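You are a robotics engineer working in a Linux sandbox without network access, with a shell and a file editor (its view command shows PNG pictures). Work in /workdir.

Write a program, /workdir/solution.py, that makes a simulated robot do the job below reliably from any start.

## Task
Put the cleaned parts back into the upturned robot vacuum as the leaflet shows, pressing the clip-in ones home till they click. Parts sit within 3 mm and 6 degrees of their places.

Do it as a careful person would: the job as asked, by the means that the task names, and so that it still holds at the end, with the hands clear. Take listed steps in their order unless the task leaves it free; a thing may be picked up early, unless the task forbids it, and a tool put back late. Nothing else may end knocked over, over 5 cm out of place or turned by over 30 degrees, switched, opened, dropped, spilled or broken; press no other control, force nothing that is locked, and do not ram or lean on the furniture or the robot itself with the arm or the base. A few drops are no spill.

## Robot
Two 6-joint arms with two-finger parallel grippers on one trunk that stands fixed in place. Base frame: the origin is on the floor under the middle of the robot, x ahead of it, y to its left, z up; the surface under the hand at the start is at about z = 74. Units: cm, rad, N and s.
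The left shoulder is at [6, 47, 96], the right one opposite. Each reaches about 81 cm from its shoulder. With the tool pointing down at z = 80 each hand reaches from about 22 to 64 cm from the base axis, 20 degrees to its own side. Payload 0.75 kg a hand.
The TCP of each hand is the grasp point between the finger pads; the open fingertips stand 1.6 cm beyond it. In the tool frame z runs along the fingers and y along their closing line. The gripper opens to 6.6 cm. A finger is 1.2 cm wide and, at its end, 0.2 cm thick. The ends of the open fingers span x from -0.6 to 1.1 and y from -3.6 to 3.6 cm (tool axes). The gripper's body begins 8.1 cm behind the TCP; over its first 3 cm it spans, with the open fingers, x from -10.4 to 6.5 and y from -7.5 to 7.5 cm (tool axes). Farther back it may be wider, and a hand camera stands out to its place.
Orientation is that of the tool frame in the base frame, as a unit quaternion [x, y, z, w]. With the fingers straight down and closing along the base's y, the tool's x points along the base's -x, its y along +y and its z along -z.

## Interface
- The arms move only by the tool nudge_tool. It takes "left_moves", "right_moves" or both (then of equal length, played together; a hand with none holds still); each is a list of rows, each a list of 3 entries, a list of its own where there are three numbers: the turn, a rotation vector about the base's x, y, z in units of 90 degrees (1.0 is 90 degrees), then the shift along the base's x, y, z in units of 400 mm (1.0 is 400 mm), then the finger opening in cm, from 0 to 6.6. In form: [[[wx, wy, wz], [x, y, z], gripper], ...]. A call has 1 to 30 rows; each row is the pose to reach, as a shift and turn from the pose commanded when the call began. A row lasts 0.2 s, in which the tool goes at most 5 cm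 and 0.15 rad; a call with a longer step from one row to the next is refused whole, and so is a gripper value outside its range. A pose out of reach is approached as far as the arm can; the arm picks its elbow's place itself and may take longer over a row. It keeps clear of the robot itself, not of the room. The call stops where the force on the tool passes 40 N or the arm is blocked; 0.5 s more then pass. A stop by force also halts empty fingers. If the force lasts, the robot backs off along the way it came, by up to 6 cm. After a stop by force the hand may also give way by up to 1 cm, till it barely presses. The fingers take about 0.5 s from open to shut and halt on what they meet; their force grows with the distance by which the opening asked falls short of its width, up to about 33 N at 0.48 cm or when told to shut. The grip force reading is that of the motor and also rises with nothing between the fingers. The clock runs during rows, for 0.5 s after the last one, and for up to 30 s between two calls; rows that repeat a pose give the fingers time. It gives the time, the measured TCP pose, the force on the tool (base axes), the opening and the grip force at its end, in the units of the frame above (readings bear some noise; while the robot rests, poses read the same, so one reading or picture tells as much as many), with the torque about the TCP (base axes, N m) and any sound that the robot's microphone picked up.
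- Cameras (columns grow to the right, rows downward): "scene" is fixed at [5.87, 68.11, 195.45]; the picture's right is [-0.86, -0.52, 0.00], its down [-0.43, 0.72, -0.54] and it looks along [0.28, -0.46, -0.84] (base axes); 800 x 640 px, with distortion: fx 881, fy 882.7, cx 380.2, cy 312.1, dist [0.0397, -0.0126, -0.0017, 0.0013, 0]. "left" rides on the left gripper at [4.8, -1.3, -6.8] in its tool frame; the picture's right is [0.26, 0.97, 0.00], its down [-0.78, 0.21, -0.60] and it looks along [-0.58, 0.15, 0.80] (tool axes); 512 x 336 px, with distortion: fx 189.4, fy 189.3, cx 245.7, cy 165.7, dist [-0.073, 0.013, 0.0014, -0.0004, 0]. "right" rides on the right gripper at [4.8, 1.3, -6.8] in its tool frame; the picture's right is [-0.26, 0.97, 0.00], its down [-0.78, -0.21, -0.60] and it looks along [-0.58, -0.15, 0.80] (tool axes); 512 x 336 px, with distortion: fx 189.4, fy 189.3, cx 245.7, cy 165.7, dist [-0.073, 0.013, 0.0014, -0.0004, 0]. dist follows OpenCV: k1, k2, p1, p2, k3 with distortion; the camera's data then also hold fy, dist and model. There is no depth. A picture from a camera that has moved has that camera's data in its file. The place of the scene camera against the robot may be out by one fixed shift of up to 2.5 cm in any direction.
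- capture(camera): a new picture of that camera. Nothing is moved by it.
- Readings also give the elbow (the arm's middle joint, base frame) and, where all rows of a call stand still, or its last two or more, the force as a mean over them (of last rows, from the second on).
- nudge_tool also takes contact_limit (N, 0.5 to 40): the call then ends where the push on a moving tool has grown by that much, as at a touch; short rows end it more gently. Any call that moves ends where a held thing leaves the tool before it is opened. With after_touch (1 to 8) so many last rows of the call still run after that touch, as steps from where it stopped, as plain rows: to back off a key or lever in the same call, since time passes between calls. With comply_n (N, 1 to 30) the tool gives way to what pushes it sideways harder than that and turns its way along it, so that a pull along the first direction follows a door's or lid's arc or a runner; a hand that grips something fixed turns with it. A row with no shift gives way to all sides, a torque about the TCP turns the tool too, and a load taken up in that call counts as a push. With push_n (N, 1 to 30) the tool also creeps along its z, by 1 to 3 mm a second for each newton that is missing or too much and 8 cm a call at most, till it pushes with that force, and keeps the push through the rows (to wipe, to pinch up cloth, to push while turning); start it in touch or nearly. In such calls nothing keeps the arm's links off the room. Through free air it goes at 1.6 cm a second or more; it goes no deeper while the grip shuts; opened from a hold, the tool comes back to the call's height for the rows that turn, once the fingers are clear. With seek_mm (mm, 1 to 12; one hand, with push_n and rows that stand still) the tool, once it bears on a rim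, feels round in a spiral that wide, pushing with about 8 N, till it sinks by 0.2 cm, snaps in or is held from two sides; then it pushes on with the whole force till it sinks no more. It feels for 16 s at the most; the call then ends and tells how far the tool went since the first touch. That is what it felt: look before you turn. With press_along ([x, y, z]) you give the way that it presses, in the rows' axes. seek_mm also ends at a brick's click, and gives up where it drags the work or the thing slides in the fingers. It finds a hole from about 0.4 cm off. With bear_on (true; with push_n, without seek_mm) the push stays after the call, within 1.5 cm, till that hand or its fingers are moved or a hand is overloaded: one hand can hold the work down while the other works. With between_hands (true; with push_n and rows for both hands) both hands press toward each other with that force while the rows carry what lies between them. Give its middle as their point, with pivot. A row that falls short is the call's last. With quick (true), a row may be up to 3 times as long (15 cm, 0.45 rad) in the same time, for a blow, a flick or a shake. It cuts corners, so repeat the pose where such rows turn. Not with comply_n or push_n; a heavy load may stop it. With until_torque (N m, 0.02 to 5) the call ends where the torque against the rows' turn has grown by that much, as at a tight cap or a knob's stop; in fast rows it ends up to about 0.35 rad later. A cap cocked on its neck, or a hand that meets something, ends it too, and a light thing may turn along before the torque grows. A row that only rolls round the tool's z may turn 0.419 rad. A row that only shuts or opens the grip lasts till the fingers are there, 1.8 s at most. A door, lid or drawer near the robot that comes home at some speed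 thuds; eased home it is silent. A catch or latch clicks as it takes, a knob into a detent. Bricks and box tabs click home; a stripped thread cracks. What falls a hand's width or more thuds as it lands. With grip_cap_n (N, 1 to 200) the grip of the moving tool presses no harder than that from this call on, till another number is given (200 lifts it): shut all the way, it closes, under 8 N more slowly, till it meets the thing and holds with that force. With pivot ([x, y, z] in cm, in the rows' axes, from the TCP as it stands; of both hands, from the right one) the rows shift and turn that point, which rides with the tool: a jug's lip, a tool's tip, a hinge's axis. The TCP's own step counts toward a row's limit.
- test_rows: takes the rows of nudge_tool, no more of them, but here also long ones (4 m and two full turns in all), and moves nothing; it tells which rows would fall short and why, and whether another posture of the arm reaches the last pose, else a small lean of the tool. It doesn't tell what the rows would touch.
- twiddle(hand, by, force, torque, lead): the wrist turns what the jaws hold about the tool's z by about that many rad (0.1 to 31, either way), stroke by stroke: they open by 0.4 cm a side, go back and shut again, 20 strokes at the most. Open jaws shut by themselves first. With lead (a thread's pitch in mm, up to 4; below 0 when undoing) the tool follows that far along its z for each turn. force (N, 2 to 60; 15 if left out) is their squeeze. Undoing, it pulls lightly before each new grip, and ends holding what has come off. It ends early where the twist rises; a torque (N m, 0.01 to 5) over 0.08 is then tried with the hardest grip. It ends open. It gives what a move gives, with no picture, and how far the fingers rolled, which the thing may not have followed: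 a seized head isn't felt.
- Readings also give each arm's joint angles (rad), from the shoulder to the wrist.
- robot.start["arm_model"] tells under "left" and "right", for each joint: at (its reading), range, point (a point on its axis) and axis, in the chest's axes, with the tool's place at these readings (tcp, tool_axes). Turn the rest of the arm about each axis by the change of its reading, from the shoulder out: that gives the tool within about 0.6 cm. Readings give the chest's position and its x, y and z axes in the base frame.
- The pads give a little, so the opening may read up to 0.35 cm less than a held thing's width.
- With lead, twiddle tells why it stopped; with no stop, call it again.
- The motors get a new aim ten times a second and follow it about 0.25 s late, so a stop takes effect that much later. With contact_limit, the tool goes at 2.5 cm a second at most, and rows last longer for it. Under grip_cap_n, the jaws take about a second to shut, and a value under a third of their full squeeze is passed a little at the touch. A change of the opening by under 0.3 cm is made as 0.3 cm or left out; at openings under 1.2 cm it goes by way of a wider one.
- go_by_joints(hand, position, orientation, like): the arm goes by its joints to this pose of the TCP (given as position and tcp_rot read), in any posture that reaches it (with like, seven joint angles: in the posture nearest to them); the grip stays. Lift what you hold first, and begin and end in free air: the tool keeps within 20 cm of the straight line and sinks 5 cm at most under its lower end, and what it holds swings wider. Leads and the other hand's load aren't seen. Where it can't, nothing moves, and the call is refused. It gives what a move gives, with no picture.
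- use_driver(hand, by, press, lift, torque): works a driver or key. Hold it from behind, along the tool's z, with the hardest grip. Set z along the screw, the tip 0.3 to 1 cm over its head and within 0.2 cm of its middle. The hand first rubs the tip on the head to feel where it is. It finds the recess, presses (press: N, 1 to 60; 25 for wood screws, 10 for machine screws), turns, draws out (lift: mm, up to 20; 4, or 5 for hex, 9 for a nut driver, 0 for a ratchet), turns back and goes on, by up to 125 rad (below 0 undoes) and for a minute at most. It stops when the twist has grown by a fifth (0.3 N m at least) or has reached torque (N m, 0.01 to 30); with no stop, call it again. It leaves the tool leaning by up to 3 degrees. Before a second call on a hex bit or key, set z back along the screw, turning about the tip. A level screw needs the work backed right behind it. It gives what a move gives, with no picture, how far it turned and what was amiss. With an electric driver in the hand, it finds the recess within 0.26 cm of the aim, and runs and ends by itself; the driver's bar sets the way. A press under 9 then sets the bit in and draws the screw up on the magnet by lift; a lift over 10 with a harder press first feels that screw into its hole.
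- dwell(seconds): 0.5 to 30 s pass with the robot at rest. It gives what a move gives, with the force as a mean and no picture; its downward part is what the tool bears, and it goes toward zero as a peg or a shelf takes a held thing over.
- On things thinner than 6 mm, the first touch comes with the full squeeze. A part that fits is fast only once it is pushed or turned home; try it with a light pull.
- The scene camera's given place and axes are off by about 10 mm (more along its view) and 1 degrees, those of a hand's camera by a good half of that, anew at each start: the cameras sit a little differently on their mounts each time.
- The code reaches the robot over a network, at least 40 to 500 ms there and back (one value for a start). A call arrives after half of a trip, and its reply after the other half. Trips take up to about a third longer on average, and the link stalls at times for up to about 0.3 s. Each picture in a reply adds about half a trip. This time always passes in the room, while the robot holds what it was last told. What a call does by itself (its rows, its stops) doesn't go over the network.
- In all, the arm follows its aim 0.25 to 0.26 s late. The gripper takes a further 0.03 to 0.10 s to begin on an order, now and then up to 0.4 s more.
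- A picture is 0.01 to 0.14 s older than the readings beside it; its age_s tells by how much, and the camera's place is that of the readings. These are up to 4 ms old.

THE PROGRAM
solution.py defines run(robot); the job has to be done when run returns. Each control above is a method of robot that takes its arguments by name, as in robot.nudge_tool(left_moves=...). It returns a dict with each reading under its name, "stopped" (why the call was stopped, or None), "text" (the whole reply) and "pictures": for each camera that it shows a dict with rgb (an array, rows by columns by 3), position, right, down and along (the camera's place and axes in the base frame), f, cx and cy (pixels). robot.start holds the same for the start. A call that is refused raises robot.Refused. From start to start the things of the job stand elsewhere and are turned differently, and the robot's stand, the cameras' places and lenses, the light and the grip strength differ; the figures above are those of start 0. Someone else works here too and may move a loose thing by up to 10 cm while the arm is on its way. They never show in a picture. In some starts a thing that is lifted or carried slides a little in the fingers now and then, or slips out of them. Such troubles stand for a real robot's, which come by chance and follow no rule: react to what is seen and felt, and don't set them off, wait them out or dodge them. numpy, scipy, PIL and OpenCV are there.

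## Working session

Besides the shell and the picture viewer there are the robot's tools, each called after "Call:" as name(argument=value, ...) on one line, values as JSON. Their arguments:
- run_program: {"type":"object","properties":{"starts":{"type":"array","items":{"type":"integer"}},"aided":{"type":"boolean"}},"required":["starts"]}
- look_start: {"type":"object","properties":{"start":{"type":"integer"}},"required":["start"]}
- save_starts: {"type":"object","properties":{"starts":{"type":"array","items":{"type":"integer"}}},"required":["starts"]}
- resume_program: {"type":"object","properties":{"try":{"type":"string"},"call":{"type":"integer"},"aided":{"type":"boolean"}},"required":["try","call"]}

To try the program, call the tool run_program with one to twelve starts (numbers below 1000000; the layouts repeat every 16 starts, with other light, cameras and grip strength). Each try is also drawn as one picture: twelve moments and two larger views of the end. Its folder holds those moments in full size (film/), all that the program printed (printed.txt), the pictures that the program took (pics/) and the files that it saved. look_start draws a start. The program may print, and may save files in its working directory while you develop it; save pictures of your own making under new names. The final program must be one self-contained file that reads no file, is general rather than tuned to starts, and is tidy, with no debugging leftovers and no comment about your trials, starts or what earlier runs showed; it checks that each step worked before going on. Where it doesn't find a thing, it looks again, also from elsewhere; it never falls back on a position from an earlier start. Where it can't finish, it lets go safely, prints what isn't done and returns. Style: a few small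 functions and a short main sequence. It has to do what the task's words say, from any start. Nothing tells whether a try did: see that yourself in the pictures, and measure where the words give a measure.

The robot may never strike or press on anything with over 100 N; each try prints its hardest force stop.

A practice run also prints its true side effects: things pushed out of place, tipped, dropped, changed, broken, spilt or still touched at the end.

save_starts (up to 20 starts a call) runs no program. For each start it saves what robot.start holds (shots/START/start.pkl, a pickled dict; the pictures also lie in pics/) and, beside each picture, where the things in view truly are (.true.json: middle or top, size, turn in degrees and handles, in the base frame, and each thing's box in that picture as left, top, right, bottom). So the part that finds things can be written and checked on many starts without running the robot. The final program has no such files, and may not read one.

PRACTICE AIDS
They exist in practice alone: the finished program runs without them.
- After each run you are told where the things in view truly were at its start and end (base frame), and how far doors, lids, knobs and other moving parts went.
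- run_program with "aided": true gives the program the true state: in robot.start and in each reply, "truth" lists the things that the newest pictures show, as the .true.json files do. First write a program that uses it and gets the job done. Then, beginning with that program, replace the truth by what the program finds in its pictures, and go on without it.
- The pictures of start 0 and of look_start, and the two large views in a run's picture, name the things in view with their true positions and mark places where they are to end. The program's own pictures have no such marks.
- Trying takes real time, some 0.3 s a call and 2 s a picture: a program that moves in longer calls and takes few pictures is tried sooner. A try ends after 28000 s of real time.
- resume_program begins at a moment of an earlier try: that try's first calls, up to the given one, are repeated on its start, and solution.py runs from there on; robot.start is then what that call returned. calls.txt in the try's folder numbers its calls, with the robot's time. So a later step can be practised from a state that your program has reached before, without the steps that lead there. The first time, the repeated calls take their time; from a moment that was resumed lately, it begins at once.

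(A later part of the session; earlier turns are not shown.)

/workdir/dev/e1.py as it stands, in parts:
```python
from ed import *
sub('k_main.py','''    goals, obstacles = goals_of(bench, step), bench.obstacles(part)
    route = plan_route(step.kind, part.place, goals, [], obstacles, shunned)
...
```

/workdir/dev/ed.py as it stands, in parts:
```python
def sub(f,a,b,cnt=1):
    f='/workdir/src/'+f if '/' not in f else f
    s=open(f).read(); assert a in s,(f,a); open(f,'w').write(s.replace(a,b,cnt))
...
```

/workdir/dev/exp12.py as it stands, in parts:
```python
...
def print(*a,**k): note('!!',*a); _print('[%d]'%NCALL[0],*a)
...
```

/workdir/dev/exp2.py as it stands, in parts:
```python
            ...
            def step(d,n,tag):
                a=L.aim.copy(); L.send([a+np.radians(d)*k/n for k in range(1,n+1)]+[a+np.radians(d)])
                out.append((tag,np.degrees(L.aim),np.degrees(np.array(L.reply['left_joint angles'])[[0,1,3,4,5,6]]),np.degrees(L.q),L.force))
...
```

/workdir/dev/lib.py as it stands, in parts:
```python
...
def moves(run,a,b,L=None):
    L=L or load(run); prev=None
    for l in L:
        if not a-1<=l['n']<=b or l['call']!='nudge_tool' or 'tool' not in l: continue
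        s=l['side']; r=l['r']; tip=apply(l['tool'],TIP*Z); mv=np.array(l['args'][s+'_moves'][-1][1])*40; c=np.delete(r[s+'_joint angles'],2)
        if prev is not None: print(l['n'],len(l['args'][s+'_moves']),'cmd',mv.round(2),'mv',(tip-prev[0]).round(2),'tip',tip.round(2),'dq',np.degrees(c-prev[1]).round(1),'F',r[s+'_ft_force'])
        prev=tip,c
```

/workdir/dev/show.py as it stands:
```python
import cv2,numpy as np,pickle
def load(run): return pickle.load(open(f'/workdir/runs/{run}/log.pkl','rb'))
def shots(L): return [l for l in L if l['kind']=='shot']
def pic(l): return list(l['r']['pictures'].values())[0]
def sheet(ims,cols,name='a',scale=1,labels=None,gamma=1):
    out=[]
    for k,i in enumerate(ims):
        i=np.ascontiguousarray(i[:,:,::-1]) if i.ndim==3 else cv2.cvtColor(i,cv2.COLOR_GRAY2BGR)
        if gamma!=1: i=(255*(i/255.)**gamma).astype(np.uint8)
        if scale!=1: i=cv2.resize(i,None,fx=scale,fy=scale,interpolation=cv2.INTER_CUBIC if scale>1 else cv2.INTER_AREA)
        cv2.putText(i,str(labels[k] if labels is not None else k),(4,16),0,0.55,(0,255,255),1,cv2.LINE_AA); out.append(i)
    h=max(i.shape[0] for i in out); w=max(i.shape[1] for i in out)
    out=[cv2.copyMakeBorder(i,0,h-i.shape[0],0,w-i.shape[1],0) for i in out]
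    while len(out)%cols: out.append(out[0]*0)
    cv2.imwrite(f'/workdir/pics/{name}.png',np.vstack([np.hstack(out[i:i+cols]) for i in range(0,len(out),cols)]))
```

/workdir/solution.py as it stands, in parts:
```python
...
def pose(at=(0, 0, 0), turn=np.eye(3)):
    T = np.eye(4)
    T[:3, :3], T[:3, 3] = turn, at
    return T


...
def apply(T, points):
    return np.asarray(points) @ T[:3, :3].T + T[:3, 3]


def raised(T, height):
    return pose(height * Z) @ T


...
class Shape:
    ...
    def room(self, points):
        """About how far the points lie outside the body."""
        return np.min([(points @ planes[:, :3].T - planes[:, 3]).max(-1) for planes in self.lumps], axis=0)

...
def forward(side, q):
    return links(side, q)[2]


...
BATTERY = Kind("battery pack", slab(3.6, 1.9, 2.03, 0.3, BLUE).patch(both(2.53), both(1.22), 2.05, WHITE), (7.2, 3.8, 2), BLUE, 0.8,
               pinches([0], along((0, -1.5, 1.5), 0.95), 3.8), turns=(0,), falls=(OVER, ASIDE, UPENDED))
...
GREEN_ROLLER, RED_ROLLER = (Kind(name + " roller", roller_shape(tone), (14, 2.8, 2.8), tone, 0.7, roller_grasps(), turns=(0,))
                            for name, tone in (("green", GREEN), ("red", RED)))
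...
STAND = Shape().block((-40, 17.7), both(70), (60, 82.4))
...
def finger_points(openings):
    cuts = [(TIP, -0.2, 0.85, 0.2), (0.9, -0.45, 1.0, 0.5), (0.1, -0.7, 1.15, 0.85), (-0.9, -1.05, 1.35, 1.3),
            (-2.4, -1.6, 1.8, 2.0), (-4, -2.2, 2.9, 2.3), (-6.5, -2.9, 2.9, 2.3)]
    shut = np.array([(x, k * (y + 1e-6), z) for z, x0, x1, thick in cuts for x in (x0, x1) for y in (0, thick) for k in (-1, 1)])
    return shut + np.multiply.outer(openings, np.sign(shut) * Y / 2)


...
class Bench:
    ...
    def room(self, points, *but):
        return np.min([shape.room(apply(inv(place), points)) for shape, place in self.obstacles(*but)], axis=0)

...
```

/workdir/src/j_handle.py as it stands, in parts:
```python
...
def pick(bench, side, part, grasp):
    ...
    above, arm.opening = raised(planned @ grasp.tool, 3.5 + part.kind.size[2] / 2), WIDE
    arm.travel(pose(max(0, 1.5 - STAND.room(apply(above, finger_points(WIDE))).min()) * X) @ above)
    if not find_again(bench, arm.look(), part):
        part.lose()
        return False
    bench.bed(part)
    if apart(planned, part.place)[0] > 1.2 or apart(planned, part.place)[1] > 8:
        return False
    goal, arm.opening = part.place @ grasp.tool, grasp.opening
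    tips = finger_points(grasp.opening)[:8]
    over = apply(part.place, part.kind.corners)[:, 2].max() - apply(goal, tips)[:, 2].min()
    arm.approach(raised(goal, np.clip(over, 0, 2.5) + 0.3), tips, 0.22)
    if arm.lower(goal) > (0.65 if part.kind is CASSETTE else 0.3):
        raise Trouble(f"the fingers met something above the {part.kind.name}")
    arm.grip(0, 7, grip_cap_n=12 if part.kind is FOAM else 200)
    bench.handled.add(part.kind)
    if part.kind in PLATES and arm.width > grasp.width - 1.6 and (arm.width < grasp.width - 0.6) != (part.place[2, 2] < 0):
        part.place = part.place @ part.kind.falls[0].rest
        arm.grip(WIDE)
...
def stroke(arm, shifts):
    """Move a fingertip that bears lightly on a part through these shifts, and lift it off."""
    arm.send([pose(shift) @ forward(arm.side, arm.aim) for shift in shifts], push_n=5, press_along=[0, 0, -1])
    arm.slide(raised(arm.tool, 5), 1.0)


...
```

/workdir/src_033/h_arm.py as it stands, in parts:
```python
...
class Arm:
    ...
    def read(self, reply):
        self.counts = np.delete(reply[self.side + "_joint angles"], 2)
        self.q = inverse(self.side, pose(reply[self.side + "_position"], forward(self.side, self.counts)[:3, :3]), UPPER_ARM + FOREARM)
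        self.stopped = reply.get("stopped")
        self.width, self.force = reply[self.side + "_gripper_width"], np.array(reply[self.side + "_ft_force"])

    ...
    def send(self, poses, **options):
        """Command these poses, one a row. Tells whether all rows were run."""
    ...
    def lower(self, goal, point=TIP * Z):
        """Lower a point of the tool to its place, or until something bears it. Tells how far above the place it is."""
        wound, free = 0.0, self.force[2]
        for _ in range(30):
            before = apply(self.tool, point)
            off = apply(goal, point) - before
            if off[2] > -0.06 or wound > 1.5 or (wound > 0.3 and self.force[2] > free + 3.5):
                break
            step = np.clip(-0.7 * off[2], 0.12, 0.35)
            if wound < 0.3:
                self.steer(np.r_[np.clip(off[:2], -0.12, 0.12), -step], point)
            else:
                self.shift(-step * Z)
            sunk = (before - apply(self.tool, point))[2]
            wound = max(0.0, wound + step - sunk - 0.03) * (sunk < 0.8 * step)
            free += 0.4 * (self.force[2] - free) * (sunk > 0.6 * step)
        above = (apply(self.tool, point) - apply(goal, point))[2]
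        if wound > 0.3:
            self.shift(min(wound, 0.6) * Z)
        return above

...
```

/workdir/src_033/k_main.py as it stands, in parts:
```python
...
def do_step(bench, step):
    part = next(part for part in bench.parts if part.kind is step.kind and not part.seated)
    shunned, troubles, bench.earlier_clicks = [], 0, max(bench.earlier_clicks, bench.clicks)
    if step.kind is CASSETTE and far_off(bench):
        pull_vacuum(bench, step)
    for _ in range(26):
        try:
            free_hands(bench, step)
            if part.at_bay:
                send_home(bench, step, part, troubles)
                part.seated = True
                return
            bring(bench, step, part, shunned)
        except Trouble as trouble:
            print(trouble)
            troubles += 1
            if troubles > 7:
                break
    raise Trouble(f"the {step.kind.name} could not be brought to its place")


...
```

```bash
cd /workdir/dev; grep -H " drag " ../runs/02[5-9]*/trace.txt ../runs/03*/trace.txt | cut -c1-150; python3 -c "
from lib import *
moves('033_start166',186,201)
L=load('033_start166')
for l in L:
    if l['n'] in (197,199): print(l['r']['text']); print(l['args'])
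"; for r in 033_start182 033_start179 030_start150 030_start147; do echo $r; grep -n "!!" ../runs/$r/trace.txt; done
```

```text
../runs/025_start10/trace.txt:[1506] drag n14 side brush by [ 5.36 -4.5 0. ] TRUE deck xy [-21. -13.5] foot -7.0 yaw -6 tilt 0 vac [41.0, -11.8] -85.0
../runs/025_start12/trace.txt:[647] drag n13 foam filter by [2. 3.46 0. ] TRUE deck xy [44.2 -1.8] foot -7.0 yaw 8 tilt 0 vac [48.5, -10.4] -90.0
../runs/025_start12/trace.txt:[857] drag n15 cassette lid by [-9.4 3.42 0. ] TRUE deck xy [45.1 16.1] foot -7.0 yaw 153 tilt 0 vac [48.5, -10.4] -90.0
../runs/025_start2/trace.txt:[135] drag n14 battery pack by [-0.69 -3.94 0. ] TRUE deck xy [-37.4 -1.5] foot -7.0 yaw -138 tilt 180 vac [45.1, 3.0] -9
../runs/025_start5/trace.txt:[562] drag n14 roller guard by [-0.69 -3.94 0. ] TRUE deck xy [33.9 -0.9] foot -7.0 yaw -12 tilt 0 vac [47.2, -0.7] -82.0
../runs/025_start5/trace.txt:[576] drag n12 roller guard by [-2. 3.46 0. ] TRUE deck xy [30.6 -2.1] foot -7.0 yaw -11 tilt 0 vac [47.2, -0.7] -82.0
../runs/025_start5/trace.txt:[591] drag n13 roller guard by [-3.06 2.57 0. ] TRUE deck xy [28. -4.] foot -7.0 yaw -10 tilt 0 vac [47.2, -0.7] -82.0
../runs/025_start5/trace.txt:[607] drag n14 roller guard by [4. 0. 0.] TRUE deck xy [27.8 -0.8] foot -7.0 yaw -11 tilt 0 vac [47.2, -0.7] -82.0
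../runs/025_start5/trace.txt:[622] drag n13 roller guard by [-0.69 -3.94 0. ] TRUE deck xy [30.6 -1.9] foot -7.0 yaw -11 tilt 0 vac [47.2, -0.7] -82.0
../runs/025_start5/trace.txt:[637] drag n13 roller guard by [-3.06 2.57 0. ] TRUE deck xy [27.8 -4.3] foot -7.0 yaw -10 tilt 0 vac [47.2, -0.7] -82.0
../runs/025_start5/trace.txt:[651] drag n12 roller guard by [4. 0. 0.] TRUE deck xy [27.9 -0.1] foot -7.0 yaw -9 tilt 0 vac [47.2, -0.7] -82.0
../runs/025_start5/trace.txt:[666] drag n13 roller guard by [-0.69 -3.94 0. ] TRUE deck xy [30.9 -1.7] foot -7.0 yaw -9 tilt 0 vac [47.2, -0.7] -82.0
../runs/025_start5/trace.txt:[681] drag n13 roller guard by [-2. 3.46 0. ] TRUE deck xy [27.5 -3.3] foot -7.0 yaw -8 tilt 0 vac [47.2, -0.7] -82.0
../runs/025_start5/trace.txt:[696] drag n13 roller guard by [ 2. -3.46 0. ] TRUE deck xy [30.8 -1.8] foot -7.0 yaw -8 tilt 0 vac [47.2, -0.7] -82.0
../runs/025_start5/trace.txt:[711] drag n13 roller guard by [-2. 3.46 0. ] TRUE deck xy [27.1 -3.3] foot -7.0 yaw -7 tilt 0 vac [47.2, -0.7] -82.0
../runs/025_start5/trace.txt:[726] drag n13 roller guard by [-3.06 -2.57 0. ] TRUE deck xy [29.1 -6.4] foot -7.0 yaw -7 tilt 0 vac [47.2, -0.7] -82.0
../runs/025_start5/trace.txt:[741] drag n13 roller guard by [4. 0. 0.] TRUE deck xy [29.5 -3.2] foot -7.0 yaw -6 tilt 0 vac [47.2, -0.7] -82.0
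../runs/025_start5/trace.txt:[756] drag n13 roller guard by [-4. 0. 0.] TRUE deck xy [29.2 -6.7] foot -7.0 yaw -6 tilt 0 vac [47.2, -0.7] -82.0
../runs/025_start5/trace.txt:[771] drag n13 roller guard by [-3.76 1.37 0. ] TRUE deck xy [ 27.8 -10.2] foot -7.0 yaw -6 tilt 0 vac [47.2, -0.7] -82.0
../runs/025_start5/trace.txt:[786] drag n13 roller guard by [4. 0. 0.] TRUE deck xy [27.6 -6.7] foot -7.0 yaw -6 tilt 0 vac [47.2, -0.7] -82.0
../runs/025_start5/trace.txt:[800] drag n12 roller guard by [4. 0. 0.] TRUE deck xy [27.8 -3.3] foot -7.0 yaw -5 tilt 0 vac [47.2, -0.7] -82.0
../runs/025_start5/trace.txt:[815] drag n13 roller guard by [ 2. -3.46 0. ] TRUE deck xy [30.5 -2.1] foot -7.0 yaw -5 tilt 0 vac [47.2, -0.7] -82.0
../runs/025_start5/trace.txt:[831] drag n14 roller guard by [-3.76 1.37 0. ] TRUE deck xy [29.2 -5. ] foot -7.0 yaw -5 tilt 0 vac [47.2, -0.7] -82.0
../runs/025_start5/trace.txt:[847] drag n14 roller guard by [4. 0. 0.] TRUE deck xy [29. -1.8] foot -7.0 yaw -4 tilt 0 vac [47.2, -0.7] -82.0
../runs/025_start5/trace.txt:[862] drag n13 roller guard by [-0.69 -3.94 0. ] TRUE deck xy [32.1 -3. ] foot -7.0 yaw -4 tilt 0 vac [47.2, -0.7] -82.0
../runs/025_start5/trace.txt:[877] drag n13 roller guard by [3.06 2.57 0. ] TRUE deck xy [30.1 0.7] foot -7.0 yaw -5 tilt 0 vac [47.2, -0.7] -82.0
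../runs/025_start5/trace.txt:[892] drag n13 roller guard by [-3.06 -2.57 0. ] TRUE deck xy [31.6 -2.4] foot -7.0 yaw -5 tilt 0 vac [47.2, -0.7] -82.0
../runs/025_start5/trace.txt:[906] drag n12 roller guard by [-0.69 3.94 0. ] TRUE deck xy [28.1 -2. ] foot -7.0 yaw -5 tilt 0 vac [47.2, -0.7] -82.0
../runs/025_start5/trace.txt:[921] drag n13 roller guard by [-0.69 -3.94 0. ] TRUE deck xy [31. -3.3] foot -7.0 yaw -5 tilt 0 vac [47.2, -0.7] -82.0
../runs/025_start5/trace.txt:[936] drag n13 roller guard by [4. 0. 0.] TRUE deck xy [31. 0.7] foot -7.0 yaw -5 tilt 0 vac [47.2, -0.7] -82.0
../runs/025_start5/trace.txt:[1003] drag n14 foam filter by [-1.22 6.89 0. ] TRUE deck xy [ 41.5 -19.8] foot -7.0 yaw 160 tilt 0 vac [47.2, -0.7] -82.
../runs/025_start5/trace.txt:[1020] drag n15 foam filter by [0.69 3.94 0. ] TRUE deck xy [ 38.6 -19.3] foot -7.0 yaw 162 tilt 0 vac [47.2, -0.7] -82.0
../runs/025_start5/trace.txt:[1037] drag n15 foam filter by [3.06 2.57 0. ] TRUE deck xy [ 37. -16.9] foot -7.0 yaw 162 tilt 0 vac [47.2, -0.7] -82.0
../runs/025_start5/trace.txt:[1054] drag n15 foam filter by [3.06 2.57 0. ] TRUE deck xy [ 35.6 -14.7] foot -7.0 yaw 162 tilt 0 vac [47.2, -0.7] -82.0
../runs/025_start5/trace.txt:[1071] drag n15 foam filter by [3.06 2.57 0. ] TRUE deck xy [ 34. -12.3] foot -7.0 yaw 163 tilt 0 vac [47.2, -0.7] -82.0
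../runs/025_start5/trace.txt:[1088] drag n15 foam filter by [4. 0. 0.] TRUE deck xy [34.1 -9.4] foot -7.0 yaw 164 tilt 0 vac [47.2, -0.7] -82.0
../runs/025_start5/trace.txt:[1105] drag n15 foam filter by [4. 0. 0.] TRUE deck xy [34.5 -6.6] foot -7.0 yaw 164 tilt 0 vac [47.2, -0.7] -82.0
../runs/025_start5/trace.txt:[1121] drag n14 foam filter by [4. 0. 0.] TRUE deck xy [34.9 -3.6] foot -7.0 yaw 166 tilt 0 vac [47.2, -0.7] -82.0
../runs/025_start5/trace.txt:[1138] drag n15 foam filter by [4. 0. 0.] TRUE deck xy [34.9 -0.8] foot -7.0 yaw 166 tilt 0 vac [47.2, -0.7] -82.0
../runs/025_start5/trace.txt:[1156] drag n16 foam filter by [4. 0. 0.] TRUE deck xy [34.8 2. ] foot -7.0 yaw 166 tilt 0 vac [47.2, -0.7] -82.0
../runs/025_start5/trace.txt:[1173] drag n15 foam filter by [2. 3.46 0. ] TRUE deck xy [33.1 3.8] foot -7.0 yaw 166 tilt 0 vac [47.2, -0.7] -82.0
../runs/025_start5/trace.txt:[1189] drag n14 foam filter by [-2. 3.46 0. ] TRUE deck xy [30.7 2.8] foot -7.0 yaw 165 tilt 0 vac [47.2, -0.7] -82.0
../runs/025_start5/trace.txt:[1207] drag n16 foam filter by [-2. 3.46 0. ] TRUE deck xy [28.1 1.8] foot -7.0 yaw 165 tilt 0 vac [47.2, -0.7] -82.0
../runs/025_start5/trace.txt:[1223] drag n14 foam filter by [-2. 3.46 0. ] TRUE deck xy [25.7 1.1] foot -7.0 yaw 164 tilt 0 vac [47.2, -0.7] -82.0
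../runs/025_start5/trace.txt:[1240] drag n15 foam filter by [-2. 3.46 0. ] TRUE deck xy [23.3 0.2] foot -7.0 yaw 164 tilt 0 vac [47.2, -0.7] -82.0
../runs/025_start5/trace.txt:[1257] drag n15 foam filter by [-2. -3.46 0. ] TRUE deck xy [25.6 -1.9] foot -7.0 yaw 164 tilt 0 vac [47.2, -0.7] -82.0
../runs/025_start5/trace.txt:[1274] drag n15 foam filter by [4. 0. 0.] TRUE deck xy [25.5 0.8] foot -7.0 yaw 166 tilt 0 vac [47.2, -0.7] -82.0
../runs/025_start5/trace.txt:[1291] drag n15 foam filter by [-2. 3.46 0. ] TRUE deck xy [23.2 -0.3] foot -7.0 yaw 166 tilt 0 vac [47.2, -0.7] -82.0
../runs/025_start5/trace.txt:[1307] drag n14 foam filter by [ 2. -3.46 0. ] TRUE deck xy [25. 0.9] foot -7.0 yaw 166 tilt 0 vac [47.2, -0.7] -82.0
../runs/025_start5/trace.txt:[1324] drag n15 foam filter by [-3.06 2.57 0. ] TRUE deck xy [22.7 -1.8] foot -7.0 yaw 164 tilt 0 vac [47.2, -0.7] -82.0
../runs/025_start5/trace.txt:[1342] drag n16 foam filter by [4. 0. 0.] TRUE deck xy [22.6 1. ] foot -7.0 yaw 164 tilt 0 vac [47.2, -0.7] -82.0
../runs/025_start5/trace.txt:[1358] drag n14 foam filter by [-2. -3.46 0. ] TRUE deck xy [24.9 -1.4] foot -7.0 yaw 165 tilt 0 vac [47.2, -0.7] -82.0
../runs/025_start5/trace.txt:[1374] drag n14 foam filter by [4. 0. 0.] TRUE deck xy [24.9 1.1] foot -7.0 yaw 170 tilt 0 vac [47.2, -0.7] -82.0
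../runs/025_start5/trace.txt:[1390] drag n14 foam filter by [-3.06 2.57 0. ] TRUE deck xy [22.7 -1.1] foot -7.0 yaw 169 tilt 0 vac [47.2, -0.7] -82.0
../runs/025_start5/trace.txt:[1406] drag n14 foam filter by [-2. -3.46 0. ] TRUE deck xy [24.8 -3.4] foot -7.0 yaw 168 tilt 0 vac [47.2, -0.7] -82.0
../runs/025_start5/trace.txt:[1423] drag n15 foam filter by [4. 0. 0.] TRUE deck xy [24.8 -0.7] foot -7.0 yaw 169 tilt 0 vac [47.2, -0.7] -82.0
../runs/025_start5/trace.txt:[1439] drag n14 pleated filter by [4. 0. 0.] TRUE deck xy [45.1 -8.4] foot -7.0 yaw -156 tilt 0 vac [47.2, -0.7] -82.0
../runs/025_start5/trace.txt:[1454] drag n13 pleated filter by [4. 0. 0.] TRUE deck xy [45.4 -5.1] foot -7.0 yaw -156 tilt 0 vac [47.2, -0.7] -82.0
../runs/025_start5/trace.txt:[1470] drag n14 pleated filter by [4. 0. 0.] TRUE deck xy [45.9 -1.3] foot -7.0 yaw -156 tilt 0 vac [47.2, -0.7] -82.0
../runs/025_start5/trace.txt:[1485] drag n13 pleated filter by [-3.06 2.57 0. ] TRUE deck xy [43.4 -3.8] foot -7.0 yaw -156 tilt 0 vac [47.2, -0.7] -8
../runs/025_start5/trace.txt:[1500] drag n13 pleated filter by [4. 0. 0.] TRUE deck xy [43.5 -0.1] foot -7.0 yaw -156 tilt 0 vac [47.2, -0.7] -82.0
../runs/025_start5/trace.txt:[1522] drag n20 pleated filter by [-3.06 2.57 0. ] TRUE deck xy [41.4 -2.3] foot -7.0 yaw -156 tilt 0 vac [47.2, -0.7] -8
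../runs/025_start5/trace.txt:[1540] drag n16 pleated filter by [2. 3.46 0. ] TRUE deck xy [39.1 -0.3] foot -7.0 yaw -156 tilt 0 vac [47.2, -0.7] -82.0
../runs/025_start5/trace.txt:[1556] drag n14 pleated filter by [2. 3.46 0. ] TRUE deck xy [37.2 2. ] foot -7.0 yaw -156 tilt 0 vac [47.2, -0.7] -82.0
../runs/025_start5/trace.txt:[1571] drag n13 pleated filter by [-3.06 2.57 0. ] TRUE deck xy [34.8 -0. ] foot -7.0 yaw -157 tilt 0 vac [47.2, -0.7] -8
../runs/025_start5/trace.txt:[1586] drag n13 pleated filter by [3.76 1.37 0. ] TRUE deck xy [34.1 3.1] foot -7.0 yaw -159 tilt 0 vac [47.2, -0.7] -82.
../runs/025_start5/trace.txt:[1601] drag n13 pleated filter by [-2. 3.46 0. ] TRUE deck xy [31.5 2. ] foot -7.0 yaw -159 tilt 0 vac [47.2, -0.7] -82.0
../runs/025_start5/trace.txt:[1617] drag n14 pleated filter by [-3.06 2.57 0. ] TRUE deck xy [29.7 -0.2] foot -7.0 yaw -160 tilt 0 vac [47.2, -0.7] -8
../runs/025_start5/trace.txt:[1633] drag n14 pleated filter by [2. 3.46 0. ] TRUE deck xy [27.6 2.1] foot -7.0 yaw -160 tilt 0 vac [47.2, -0.7] -82.0
../runs/025_start5/trace.txt:[1648] drag n13 pleated filter by [-2. 3.46 0. ] TRUE deck xy [25.3 1.2] foot -7.0 yaw -160 tilt 0 vac [47.2, -0.7] -82.0
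../runs/025_start5/trace.txt:[1663] drag n13 pleated filter by [-3.06 2.57 0. ] TRUE deck xy [22.8 -0.9] foot -7.0 yaw -160 tilt 0 vac [47.2, -0.7] -8
../runs/025_start5/trace.txt:[1681] drag n16 pleated filter by [-2. -3.46 0. ] TRUE deck xy [25.1 -2.8] foot -7.0 yaw -159 tilt 0 vac [47.2, -0.7] -82
../runs/025_start5/trace.txt:[1697] drag n14 pleated filter by [4. 0. 0.] TRUE deck xy [25. 0.9] foot -7.0 yaw -158 tilt 0 vac [47.2, -0.7] -82.0
../runs/025_start5/trace.txt:[1715] drag n16 pleated filter by [-3.06 2.57 0. ] TRUE deck xy [23.2 -0.8] foot -7.0 yaw -159 tilt 0 vac [47.2, -0.7] -8
../runs/025_start5/trace.txt:[1731] drag n14 pleated filter by [-2. -3.46 0. ] TRUE deck xy [25.2 -3.1] foot -7.0 yaw -158 tilt 0 vac [47.2, -0.7] -82
../runs/025_start5/trace.txt:[1747] drag n14 pleated filter by [4. 0. 0.] TRUE deck xy [24.9 -0.2] foot -7.0 yaw -158 tilt 0 vac [47.2, -0.7] -82.0
../runs/025_start5/trace.txt:[1762] drag n13 pleated filter by [-3.06 2.57 0. ] TRUE deck xy [23. -2.1] foot -7.0 yaw -159 tilt 0 vac [47.2, -0.7] -82
../runs/025_start5/trace.txt:[1777] drag n13 pleated filter by [4. 0. 0.] TRUE deck xy [23. 1.] foot -7.0 yaw -158 tilt 0 vac [47.2, -0.7] -82.0
../runs/025_start5/trace.txt:[1793] drag n14 pleated filter by [-2. -3.46 0. ] TRUE deck xy [25.4 -1.2] foot -7.0 yaw -157 tilt 0 vac [47.2, -0.7] -82
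../runs/025_start5/trace.txt:[1809] drag n14 pleated filter by [2. 3.46 0. ] TRUE deck xy [23. 1.1] foot -7.0 yaw -157 tilt 0 vac [47.2, -0.7] -82.0
../runs/025_start5/trace.txt:[1825] drag n14 pleated filter by [-2. -3.46 0. ] TRUE deck xy [25.2 -1.4] foot -7.0 yaw -156 tilt 0 vac [47.2, -0.7] -82
../runs/025_start5/trace.txt:[1840] drag n13 pleated filter by [4. 0. 0.] TRUE deck xy [25.4 1.7] foot -7.0 yaw -156 tilt 0 vac [47.2, -0.7] -82.0
../runs/025_start5/trace.txt:[1857] drag n15 cassette lid by [-4. 0. 0.] TRUE deck xy [44.4 6.5] foot -7.0 yaw 162 tilt 0 vac [47.2, -0.7] -82.0
../runs/025_start5/trace.txt:[1875] drag n15 cassette lid by [-2. 3.46 0. ] TRUE deck xy [41.3 5.1] foot -7.0 yaw 162 tilt 0 vac [47.2, -0.7] -82.0
../runs/025_start5/trace.txt:[1902] drag n24 cassette lid by [-3.06 2.57 0. ] TRUE deck xy [38.7 2.7] foot -7.0 yaw 162 tilt 0 vac [47.2, -0.7] -82.0
../runs/025_start5/trace.txt:[1918] drag n13 cassette lid by [2. 3.46 0. ] TRUE deck xy [36.6 5.5] foot -7.0 yaw 162 tilt 0 vac [47.2, -0.7] -82.0
../runs/025_start5/trace.txt:[1935] drag n15 cassette lid by [-2. 3.46 0. ] TRUE deck xy [33.2 4.2] foot -7.0 yaw 162 tilt 0 vac [47.2, -0.7] -82.0
../runs/025_start5/trace.txt:[1950] drag n13 cassette lid by [-3.06 2.57 0. ] TRUE deck xy [31. 1.9] foot -7.0 yaw 161 tilt 0 vac [47.2, -0.7] -82.0
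../runs/025_start5/trace.txt:[1966] drag n14 cassette lid by [4. 0. 0.] TRUE deck xy [30.9 5.2] foot -7.0 yaw 162 tilt 0 vac [47.2, -0.7] -82.0
../runs/025_start5/trace.txt:[1991] drag n23 cassette lid by [-2. 3.46 0. ] TRUE deck xy [27.4 3.4] foot -7.0 yaw 162 tilt 0 vac [47.2, -0.7] -82.0
../runs/025_start5/trace.txt:[2009] drag n15 cassette lid by [ 2. -3.46 0. ] TRUE deck xy [30.5 5.1] foot -7.0 yaw 162 tilt 0 vac [47.2, -0.7] -82.0
../runs/025_start5/trace.txt:[2025] drag n14 cassette lid by [-2. 3.46 0. ] TRUE deck xy [27.3 3.8] foot -7.0 yaw 163 tilt 0 vac [47.2, -0.7] -82.0
../runs/025_start5/trace.txt:[2040] drag n13 cassette lid by [ 2. -3.46 0. ] TRUE deck xy [30.1 5.1] foot -7.0 yaw 163 tilt 0 vac [47.2, -0.7] -82.0
../runs/025_start5/trace.txt:[2056] drag n14 cassette lid by [-2. 3.46 0. ] TRUE deck xy [26.9 3.6] foot -7.0 yaw 163 tilt 0 vac [47.2, -0.7] -82.0
../runs/025_start5/trace.txt:[2074] drag n15 cassette lid by [-2. -3.46 0. ] TRUE deck xy [29.2 1.3] foot -7.0 yaw 163 tilt 0 vac [47.2, -0.7] -82.0
../runs/025_start5/trace.txt:[2091] drag n14 cassette lid by [4. 0. 0.] TRUE deck xy [28.9 4.7] foot -7.0 yaw 163 tilt 0 vac [47.2, -0.7] -82.0
../runs/025_start5/trace.txt:[2108] drag n15 cassette lid by [-2. 3.46 0. ] TRUE deck xy [25.4 3.4] foot -7.0 yaw 164 tilt 0 vac [47.2, -0.7] -82.0
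../runs/025_start5/trace.txt:[2126] drag n15 cassette lid by [-2. -3.46 0. ] TRUE deck xy [27.9 0.9] foot -7.0 yaw 165 tilt 0 vac [47.2, -0.7] -82.0
../runs/025_start5/trace.txt:[2142] drag n14 cassette lid by [4. 0. 0.] TRUE deck xy [27.7 4.9] foot -7.0 yaw 165 tilt 0 vac [47.2, -0.7] -82.0
../runs/025_start5/trace.txt:[2158] drag n14 cassette lid by [-3.06 -2.57 0. ] TRUE deck xy [29.5 1.5] foot -7.0 yaw 165 tilt 0 vac [47.2, -0.7] -82.0
../runs/025_start5/trace.txt:[2173] drag n13 cassette lid by [4. 0. 0.] TRUE deck xy [29.3 5.6] foot -7.0 yaw 166 tilt 0 vac [47.2, -0.7] -82.0
../runs/025_start5/trace.txt:[2189] drag n14 cassette lid by [-2. 3.46 0. ] TRUE deck xy [25.8 4. ] foot -7.0 yaw 166 tilt 0 vac [47.2, -0.7] -82.0
../runs/025_start5/trace.txt:[2207] drag n15 cassette lid by [-2. -3.46 0. ] TRUE deck xy [28.6 1.9] foot -7.0 yaw 167 tilt 0 vac [47.2, -0.7] -82.0
../runs/025_start5/trace.txt:[2223] drag n14 cassette lid by [2. 3.46 0. ] TRUE deck xy [26.3 4.4] foot -7.0 yaw 166 tilt 0 vac [47.2, -0.7] -82.0
../runs/025_start5/trace.txt:[2239] drag n14 cassette lid by [-2. -3.46 0. ] TRUE deck xy [28.7 1.9] foot -7.0 yaw 166 tilt 0 vac [47.2, -0.7] -82.0
../runs/025_start5/trace.txt:[2254] drag n13 cassette lid by [2. 3.46 0. ] TRUE deck xy [26. 4.5] foot -7.0 yaw 166 tilt 0 vac [47.2, -0.7] -82.0
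../runs/025_start5/trace.txt:[2271] drag n15 cassette lid by [-2. -3.46 0. ] TRUE deck xy [28.3 2.1] foot -7.0 yaw 167 tilt 0 vac [47.2, -0.7] -82.0
../runs/025_start5/trace.txt:[2286] drag n13 cassette lid by [2. 3.46 0. ] TRUE deck xy [26. 4.5] foot -7.0 yaw 166 tilt 0 vac [47.2, -0.7] -82.0
../runs/025_start5/trace.txt:[2344] drag n16 swivel caster by [-9.4 -3.42 0. ] TRUE deck xy [-11.4 -8.9] foot -0.7 yaw 72 tilt 91 vac [47.2, -0.7] -82
../runs/030_start143/trace.txt:[661] drag n22 cassette lid by [-10. 0. 0.]
../runs/030_start149/trace.txt:[551] drag n14 foam filter by [-2. 3.46 0. ]
../runs/030_start150/trace.txt:[664] drag n15 cassette lid by [-7. 0. 0.]
../runs/031_start149/trace.txt:[532] drag n13 foam filter by [-1.22 6.89 0. ]
../runs/031_start154/trace.txt:[944] drag n36 side brush by [ 5.36 -4.5 0. ]
../runs/031_start156/trace.txt:[616] drag n16 cassette lid by [-9.4 3.42 0. ]
../runs/031_start159/trace.txt:[658] drag n14 cassette lid by [-10. 0. 0.]
../runs/032_start10/trace.txt:[169] drag n15 side brush by [ 5.36 -4.5 0. ]
../runs/032_start146/trace.txt:[136] drag n12 dust cassette by [-3.76 -1.37 0. ]
../runs/032_start154/trace.txt:[166] drag n14 side brush by [ 5.36 -4.5 0. ]
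../runs/033_start166/trace.txt:[200] drag n15 battery pack by [4. 0. 0.]
../runs/033_start166/trace.txt:[814] drag n15 cassette lid by [-7. 0. 0.]
../runs/033_start170/trace.txt:[907] drag n14 side brush by [ 5.36 -4.5 0. ]
../runs/033_start182/trace.txt:[683] drag n16 cassette lid by [-7. 0. 0.]
../runs/033_start186/trace.txt:[1037] drag n14 side brush by [ 5.36 -4.5 0. ]
188 6 cmd [ 0.1   0.11 -0.72] mv [ 0.25  0.23 -0.7 ] tip [24.13 42.   78.4 ] dq [-1.8  1.   0.6  1.  -2.7 -2.9] F [0.4, 0.4, 2.4]
189 2 cmd [-0.05 -0.11 -0.4 ] mv [ 0.01 -0.1  -0.36] tip [24.14 41.89 78.05] dq [ 0.2  0.8  0.1  0.  -0.8  0.2] F [1.4, 0.2, 2.5]
190 2 cmd [-0.08 -0.11 -0.4 ] mv [-0.13 -0.14 -0.45] tip [24.02 41.75 77.6 ] dq [ 0.5  0.9  0.2  0.2 -1.2  0.4] F [1.4, -0.2, 2.4]
191 2 cmd [-0.03 -0.05 -0.4 ] mv [ 0.   -0.01 -0.31] tip [24.02 41.74 77.29] dq [ 0.   0.7  0.1  0.  -0.8  0. ] F [-0.2, 0.4, 2.1]
192 2 cmd [ 0.06 -0.1  -0.29] mv [-0.02 -0.   -0.37] tip [23.99 41.74 76.92] dq [ 0.1  1.   0.   0.  -0.8  0.1] F [0.7, 0.7, 2.1]
193 2 cmd [ 0.   -0.06 -0.12] mv [-0.06 -0.08 -0.14] tip [23.93 41.66 76.78] dq [ 0.2  0.3  0.   0.1 -0.2  0.1] F [-1.0, 0.5, 1.7]
194 2 cmd [ 0.02  0.06 -0.36] mv [-0.07  0.01 -0.4 ] tip [23.86 41.67 76.39] dq [ 0.   0.9  0.   0.  -0.7  0. ] F [-0.6, 0.5, 2.3]
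195 2 cmd [-0.    0.23 -0.38] mv [ 0.09  0.01 -0.29] tip [23.95 41.67 76.1 ] dq [ 0.   0.7  0.  -0.1 -0.9  0. ] F [-0.8, -1.9, 7.2]
196 2 cmd [-0.02 -0.09 -0.35] mv [ 0.01  0.02 -0.03] tip [23.96 41.69 76.07] dq [ 0.   0.   0.  -0.1 -0.1  0. ] F [0.0, -0.6, 22.5]
197 2 cmd [-0.05 -0.18 -0.38] mv [-0.05 -0.01  0.01] tip [23.91 41.68 76.08] dq [-0.1 -0.1  0.2  0.2 -0.1  0.1] F [0.2, -0.3, 18.8]
198 2 cmd [-0.   0.   0.6] mv [-0.19  0.07  0.33] tip [23.72 41.75 76.41] dq [ 0.  -0.7  0.  -0.1  1.2  0. ] F [0.1, 0.0, -2.8]
199 10 cmd [4. 0. 0.] mv [ 4.   -0.16 -0.72] tip [27.72 41.59 75.69] dq [-2.   5.5 -7.8 -0.8  1.8 -1.4] F [-3.2, -0.7, 1.3]
200 11 cmd [ 0.23 -0.01  5.12] mv [-0.01  0.04  4.68] tip [27.71 41.63 80.37] dq [-0.1 -8.5 -1.5  0.2 10.8 -1. ] F [-0.8, 0.0, -3.9]
201 19 cmd [-3.76  0.16  9.42] mv [-2.58 -0.03  9.8 ] tip [25.13 41.6  90.16] dq [  0.4 -35.5  10.2   1.7   4.6 -86.6] F [4.0, -0.8, 1.3]
t: 293.5
left_position: [24.1, 41.84, 77.67]
left_tcp_rot: [-0.576, 0.805, 0.118, -0.079]
left_ft_force: [0.2, -0.3, 18.8]
left_torque: [-0.05, -0.07, 0.0]
left_gripper_width: 0.0
left_gripper_force: 0.0
left_joint angles: [0.297, 0.206, 0.0, 2.508, -0.026, 0.712, 1.562]
left_elbow: [17.4, 43.5, 124.09]
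right_position: [32.24, -47.43, 99.63]
right_tcp_rot: [-0.025, 0.999, 0.019, 0.003]
right_ft_force: [-1.0, -0.1, 1.2]
right_torque: [-0.03, 0.01, 0.03]
right_gripper_width: 6.61
right_gripper_force: 0.1
right_joint angles: [-0.045, -0.295, 0.0, 2.096, 0.04, 1.339, -0.106]
right_elbow: [3.0, -46.9, 126.39]
left joints allow a turn about the tool's z of: [4.538, -1.396]
chest position: [-0.03, -0.02, 95.99]
chest axes: [[1.0, 0.0, 0.0002], [0.0, 1.0, 0.0003], [-0.0002, -0.0003, 1.0]]
stops so far: 1, the hardest at 50 N
stopped in row 2 (left hand): the force on the tool passed its limit at 50 N (the readings are from after the stop); the commanded pose is now the measured one
{'left_moves': [[[np.float64(0.0), np.float64(0.0), np.float64(0.0)], [np.float64(-0.0012113352989118198), np.float64(-0.004488501714539517), np.float64(-0.009470454749081725)], 0.0], [[np.float64(0.0), np.float64(0.0), np.float64(0.0)], [np.float64(-0.0012113352989118198), np.float64(-0.004488501714539517), np.float64(-0.009470454749081725)], 0.0]]}
t: 297.0
left_position: [27.9, 41.74, 77.27]
left_tcp_rot: [-0.576, 0.805, 0.118, -0.078]
left_ft_force: [-3.2, -0.7, 1.3]
left_torque: [-0.02, -0.08, 0.07]
left_gripper_width: 0.0
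left_gripper_force: 0.0
left_joint angles: [0.262, 0.29, 0.0, 2.372, -0.042, 0.764, 1.538]
left_elbow: [19.8, 43.31, 123.1]
right_position: [32.24, -47.43, 99.63]
right_tcp_rot: [-0.025, 0.999, 0.019, 0.003]
right_ft_force: [0.1, 0.0, 0.4]
right_torque: [0.0, 0.0, -0.03]
right_gripper_width: 6.61
right_gripper_force: 0.1
right_joint angles: [-0.045, -0.295, 0.0, 2.096, 0.04, 1.339, -0.106]
right_elbow: [3.0, -46.9, 126.39]
left joints allow a turn about the tool's z of: [4.538, -1.396]
chest position: [-0.01, -0.0, 95.99]
chest axes: [[1.0, 0.0, 0.0], [0.0, 1.0, 0.0], [0.0, 0.0, 1.0]]
stops so far: 1, the hardest at 50 N
{'left_moves': [[[np.float64(0.0), np.float64(0.0), np.float64(0.0)], [np.float64(0.0), np.float64(0.0), np.float64(0.0)], 0.0], [[np.float64(0.0), np.float64(0.0), np.float64(0.0)], [np.float64(0.011111111111111072), np.float64(0.0), np.float64(0.0)], 0.0], [[np.float64(0.0), np.float64(0.0), np.float64(0.0)], [np.float64(0.022222222222222233), np.float64(0.0), np.float64(0.0)], 0.0], [[np.float64(0.0), np.float64(0.0), np.float64(0.0)], [np.float64(0.033333333333333305), np.float64(0.0), np.float64(0.0)], 0.0], [[np.float64(0.0), np.float64(0.0), np.float64(0.0)], [np.float64(0.04444444444444447), np.float64(0.0), np.float64(0.0)], 0.0], [[np.float64(0.0), np.float64(0.0), np.float64(0.0)], [np.float64(0.05555555555555554), np.float64(0.0), np.float64(0.0)], 0.0], [[np.float64(0.0), np.float64(0.0), np.float64(0.0)], [np.float64(0.0666666666666667), np.float64(0.0), np.float64(0.0)], 0.0], [[np.float64(0.0), np.float64(0.0), np.float64(0.0)], [np.float64(0.07777777777777777), np.float64(0.0), np.float64(0.0)], 0.0], [[np.float64(0.0), np.float64(0.0), np.float64(0.0)], [np.float64(0.08888888888888893), np.float64(0.0), np.float64(0.0)], 0.0], [[np.float64(0.0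), np.float64(0.0), np.float64(0.0)], [np.float64(0.1), np.float64(0.0), np.float64(0.0)], 0.0]], 'push_n': 5, 'press_along': [0, 0, -1]}
033_start182
12:[115] !! the fingers met something above the battery pack
033_start179
55:[289] !! the fingers met something above the red roller
030_start150
9:[115] !! the fingers met something above the battery pack
030_start147
56:[290] !! the fingers met something above the red roller
229:[964] !! a part is no longer in the fingers
```

```bash
cd /workdir/dev; cat > /tmp/jump.py <<'E'
from lib import *
import re
for f in sorted(glob.glob('/workdir/runs/033*/log.pkl')+glob.glob('/workdir/runs/031*/log.pkl')):
    run=f.split('/')[-2]; tr=open(f.replace('log.pkl','trace.txt')).read()
    L={l['n']:l for l in load(run)}
    for m in re.finditer(r'\[(\d+)\] lower n(\d+) (above \S+)',tr):
        e,n=int(m[1]),int(m[2])
        for k in range(e-n+1,e+1):
            l,p=L[k],L[k-1]
            if 'tool' not in l or 'tool' not in p or l['call']!='nudge_tool' or p['call']!='nudge_tool': continue
            s=l['side']; dF=l['r'][s+'_ft_force'][2]-p['r'][s+'_ft_force'][2]; cmd=l['args'][s+'_moves'][-1][1][2]*40; mv=(l['tool']-p['tool'])[2,3]
            if dF>9: print(run,k,'k',k-e+n,'of',n,'cmd %.2f mv %.2f dF %.1f F %.1f'%(cmd,mv,dF,l['r'][s+'_ft_force'][2]),m[3],l['tool'][:3,3].round())
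    del L
E
PYTHONPATH=.:$PYTHONPATH python3 /tmp/jump.py | head -60
```

```text
031_start154 145 k 3 of 4 cmd -0.35 mv -0.04 dF 9.6 F 11.8 above 0.84 [ 33. -12.  82.]
031_start154 609 k 3 of 5 cmd -0.65 mv -0.03 dF 9.1 F 11.3 above 1.05 [ 50. -11.  84.]
033_start166 196 k 3 of 5 cmd -0.35 mv -0.03 dF 15.3 F 22.5 above 0.79 [24. 42. 78.]
033_start166 1402 k 3 of 4 cmd -0.59 mv -0.02 dF 10.3 F 14.9 above 0.98 [29. 11. 84.]
033_start170 959 k 3 of 4 cmd -0.39 mv -0.03 dF 10.7 F 17.9 above 0.93 [ 32. -22.  84.]
```

```bash
cd /workdir/dev; python3 - <<'E'
from ed import *
sub('h_arm.py',"if off[2] > -0.06 or wound > 1.5 or (wound > 0.3 and self.force[2] > free + 3.5):","if off[2] > -0.06 or wound > 1.5 or self.force[2] > free + (3.5 if wound > 0.3 else 12):")
sub('j_handle.py',"""    goal, arm.opening = part.place @ grasp.tool, grasp.opening
    tips = finger_points(grasp.opening)[:8]
""","""    goal = part.place @ grasp.tool
    lack = max(0, 1.6 - min(STAND.room(apply(raised(goal, height), finger_points(grasp.opening))).min() for height in (0, 2, 4)))
    arm.opening = np.clip(grasp.width + 0.9, grasp.opening - 2 * lack, grasp.opening)     # less wide beside the robot's stand
    tips = finger_points(arm.opening)[:8]
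""")
sub('j_handle.py',"""    arm.send([pose(shift) @ forward(arm.side, arm.aim) for shift in shifts], push_n=5""","""    arm.send([pose(shift) @ forward(arm.side, arm.aim) for shift in (*np.zeros((3, 3)), *shifts)], push_n=5""")
sub('k_main.py',"    for _ in range(26):\n        try:","    for _ in range(32):\n        try:")
sub('k_main.py',"if troubles > 7:","if troubles > 10:")
E
cat > exp14.py <<'E'


# ======== dev: only the first steps; parts by the stand
_ds=do_step
def do_step(b,step):
    if step.kind in (BATTERY,RED_ROLLER,GREEN_ROLLER): _ds(b,step)
E
cat exp8.py; cd ..; dev/build.sh dev/hooks.py dev/trace.py dev/exp14.py dev/exp8.py; python3 dev/names.py solution.py
```

```text
# ======== dev: the real run, traced
import resource
def print(*a,**k): note('!!',*a); _print('[%d]'%NCALL[0],*a)
wrap(None,'turn_on_stub',lambda r,b,step,part:lastcap().setdefault('fits',[]).append((part.kind.name,part.place)) or '%.1f %s'%(r,fmt(inv(b.seat(step,part.place))@part.place)))
wrap(None,'survey',lambda r,b:snap(b) or 'deck %s %.1f'%(b.deck[:3,3],heading(b.deck)))
_run=run
def run(robot):
    try: _run(Spy(robot))
    except Exception: note(traceback.format_exc()); _print('CRASH')
    finally: save(); note('END cpu',time.process_time(),'MB',resource.getrusage(0).ru_maxrss//1024)
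2045 solution.py
undefined {}
unused []
unread attrs {'n'}
```

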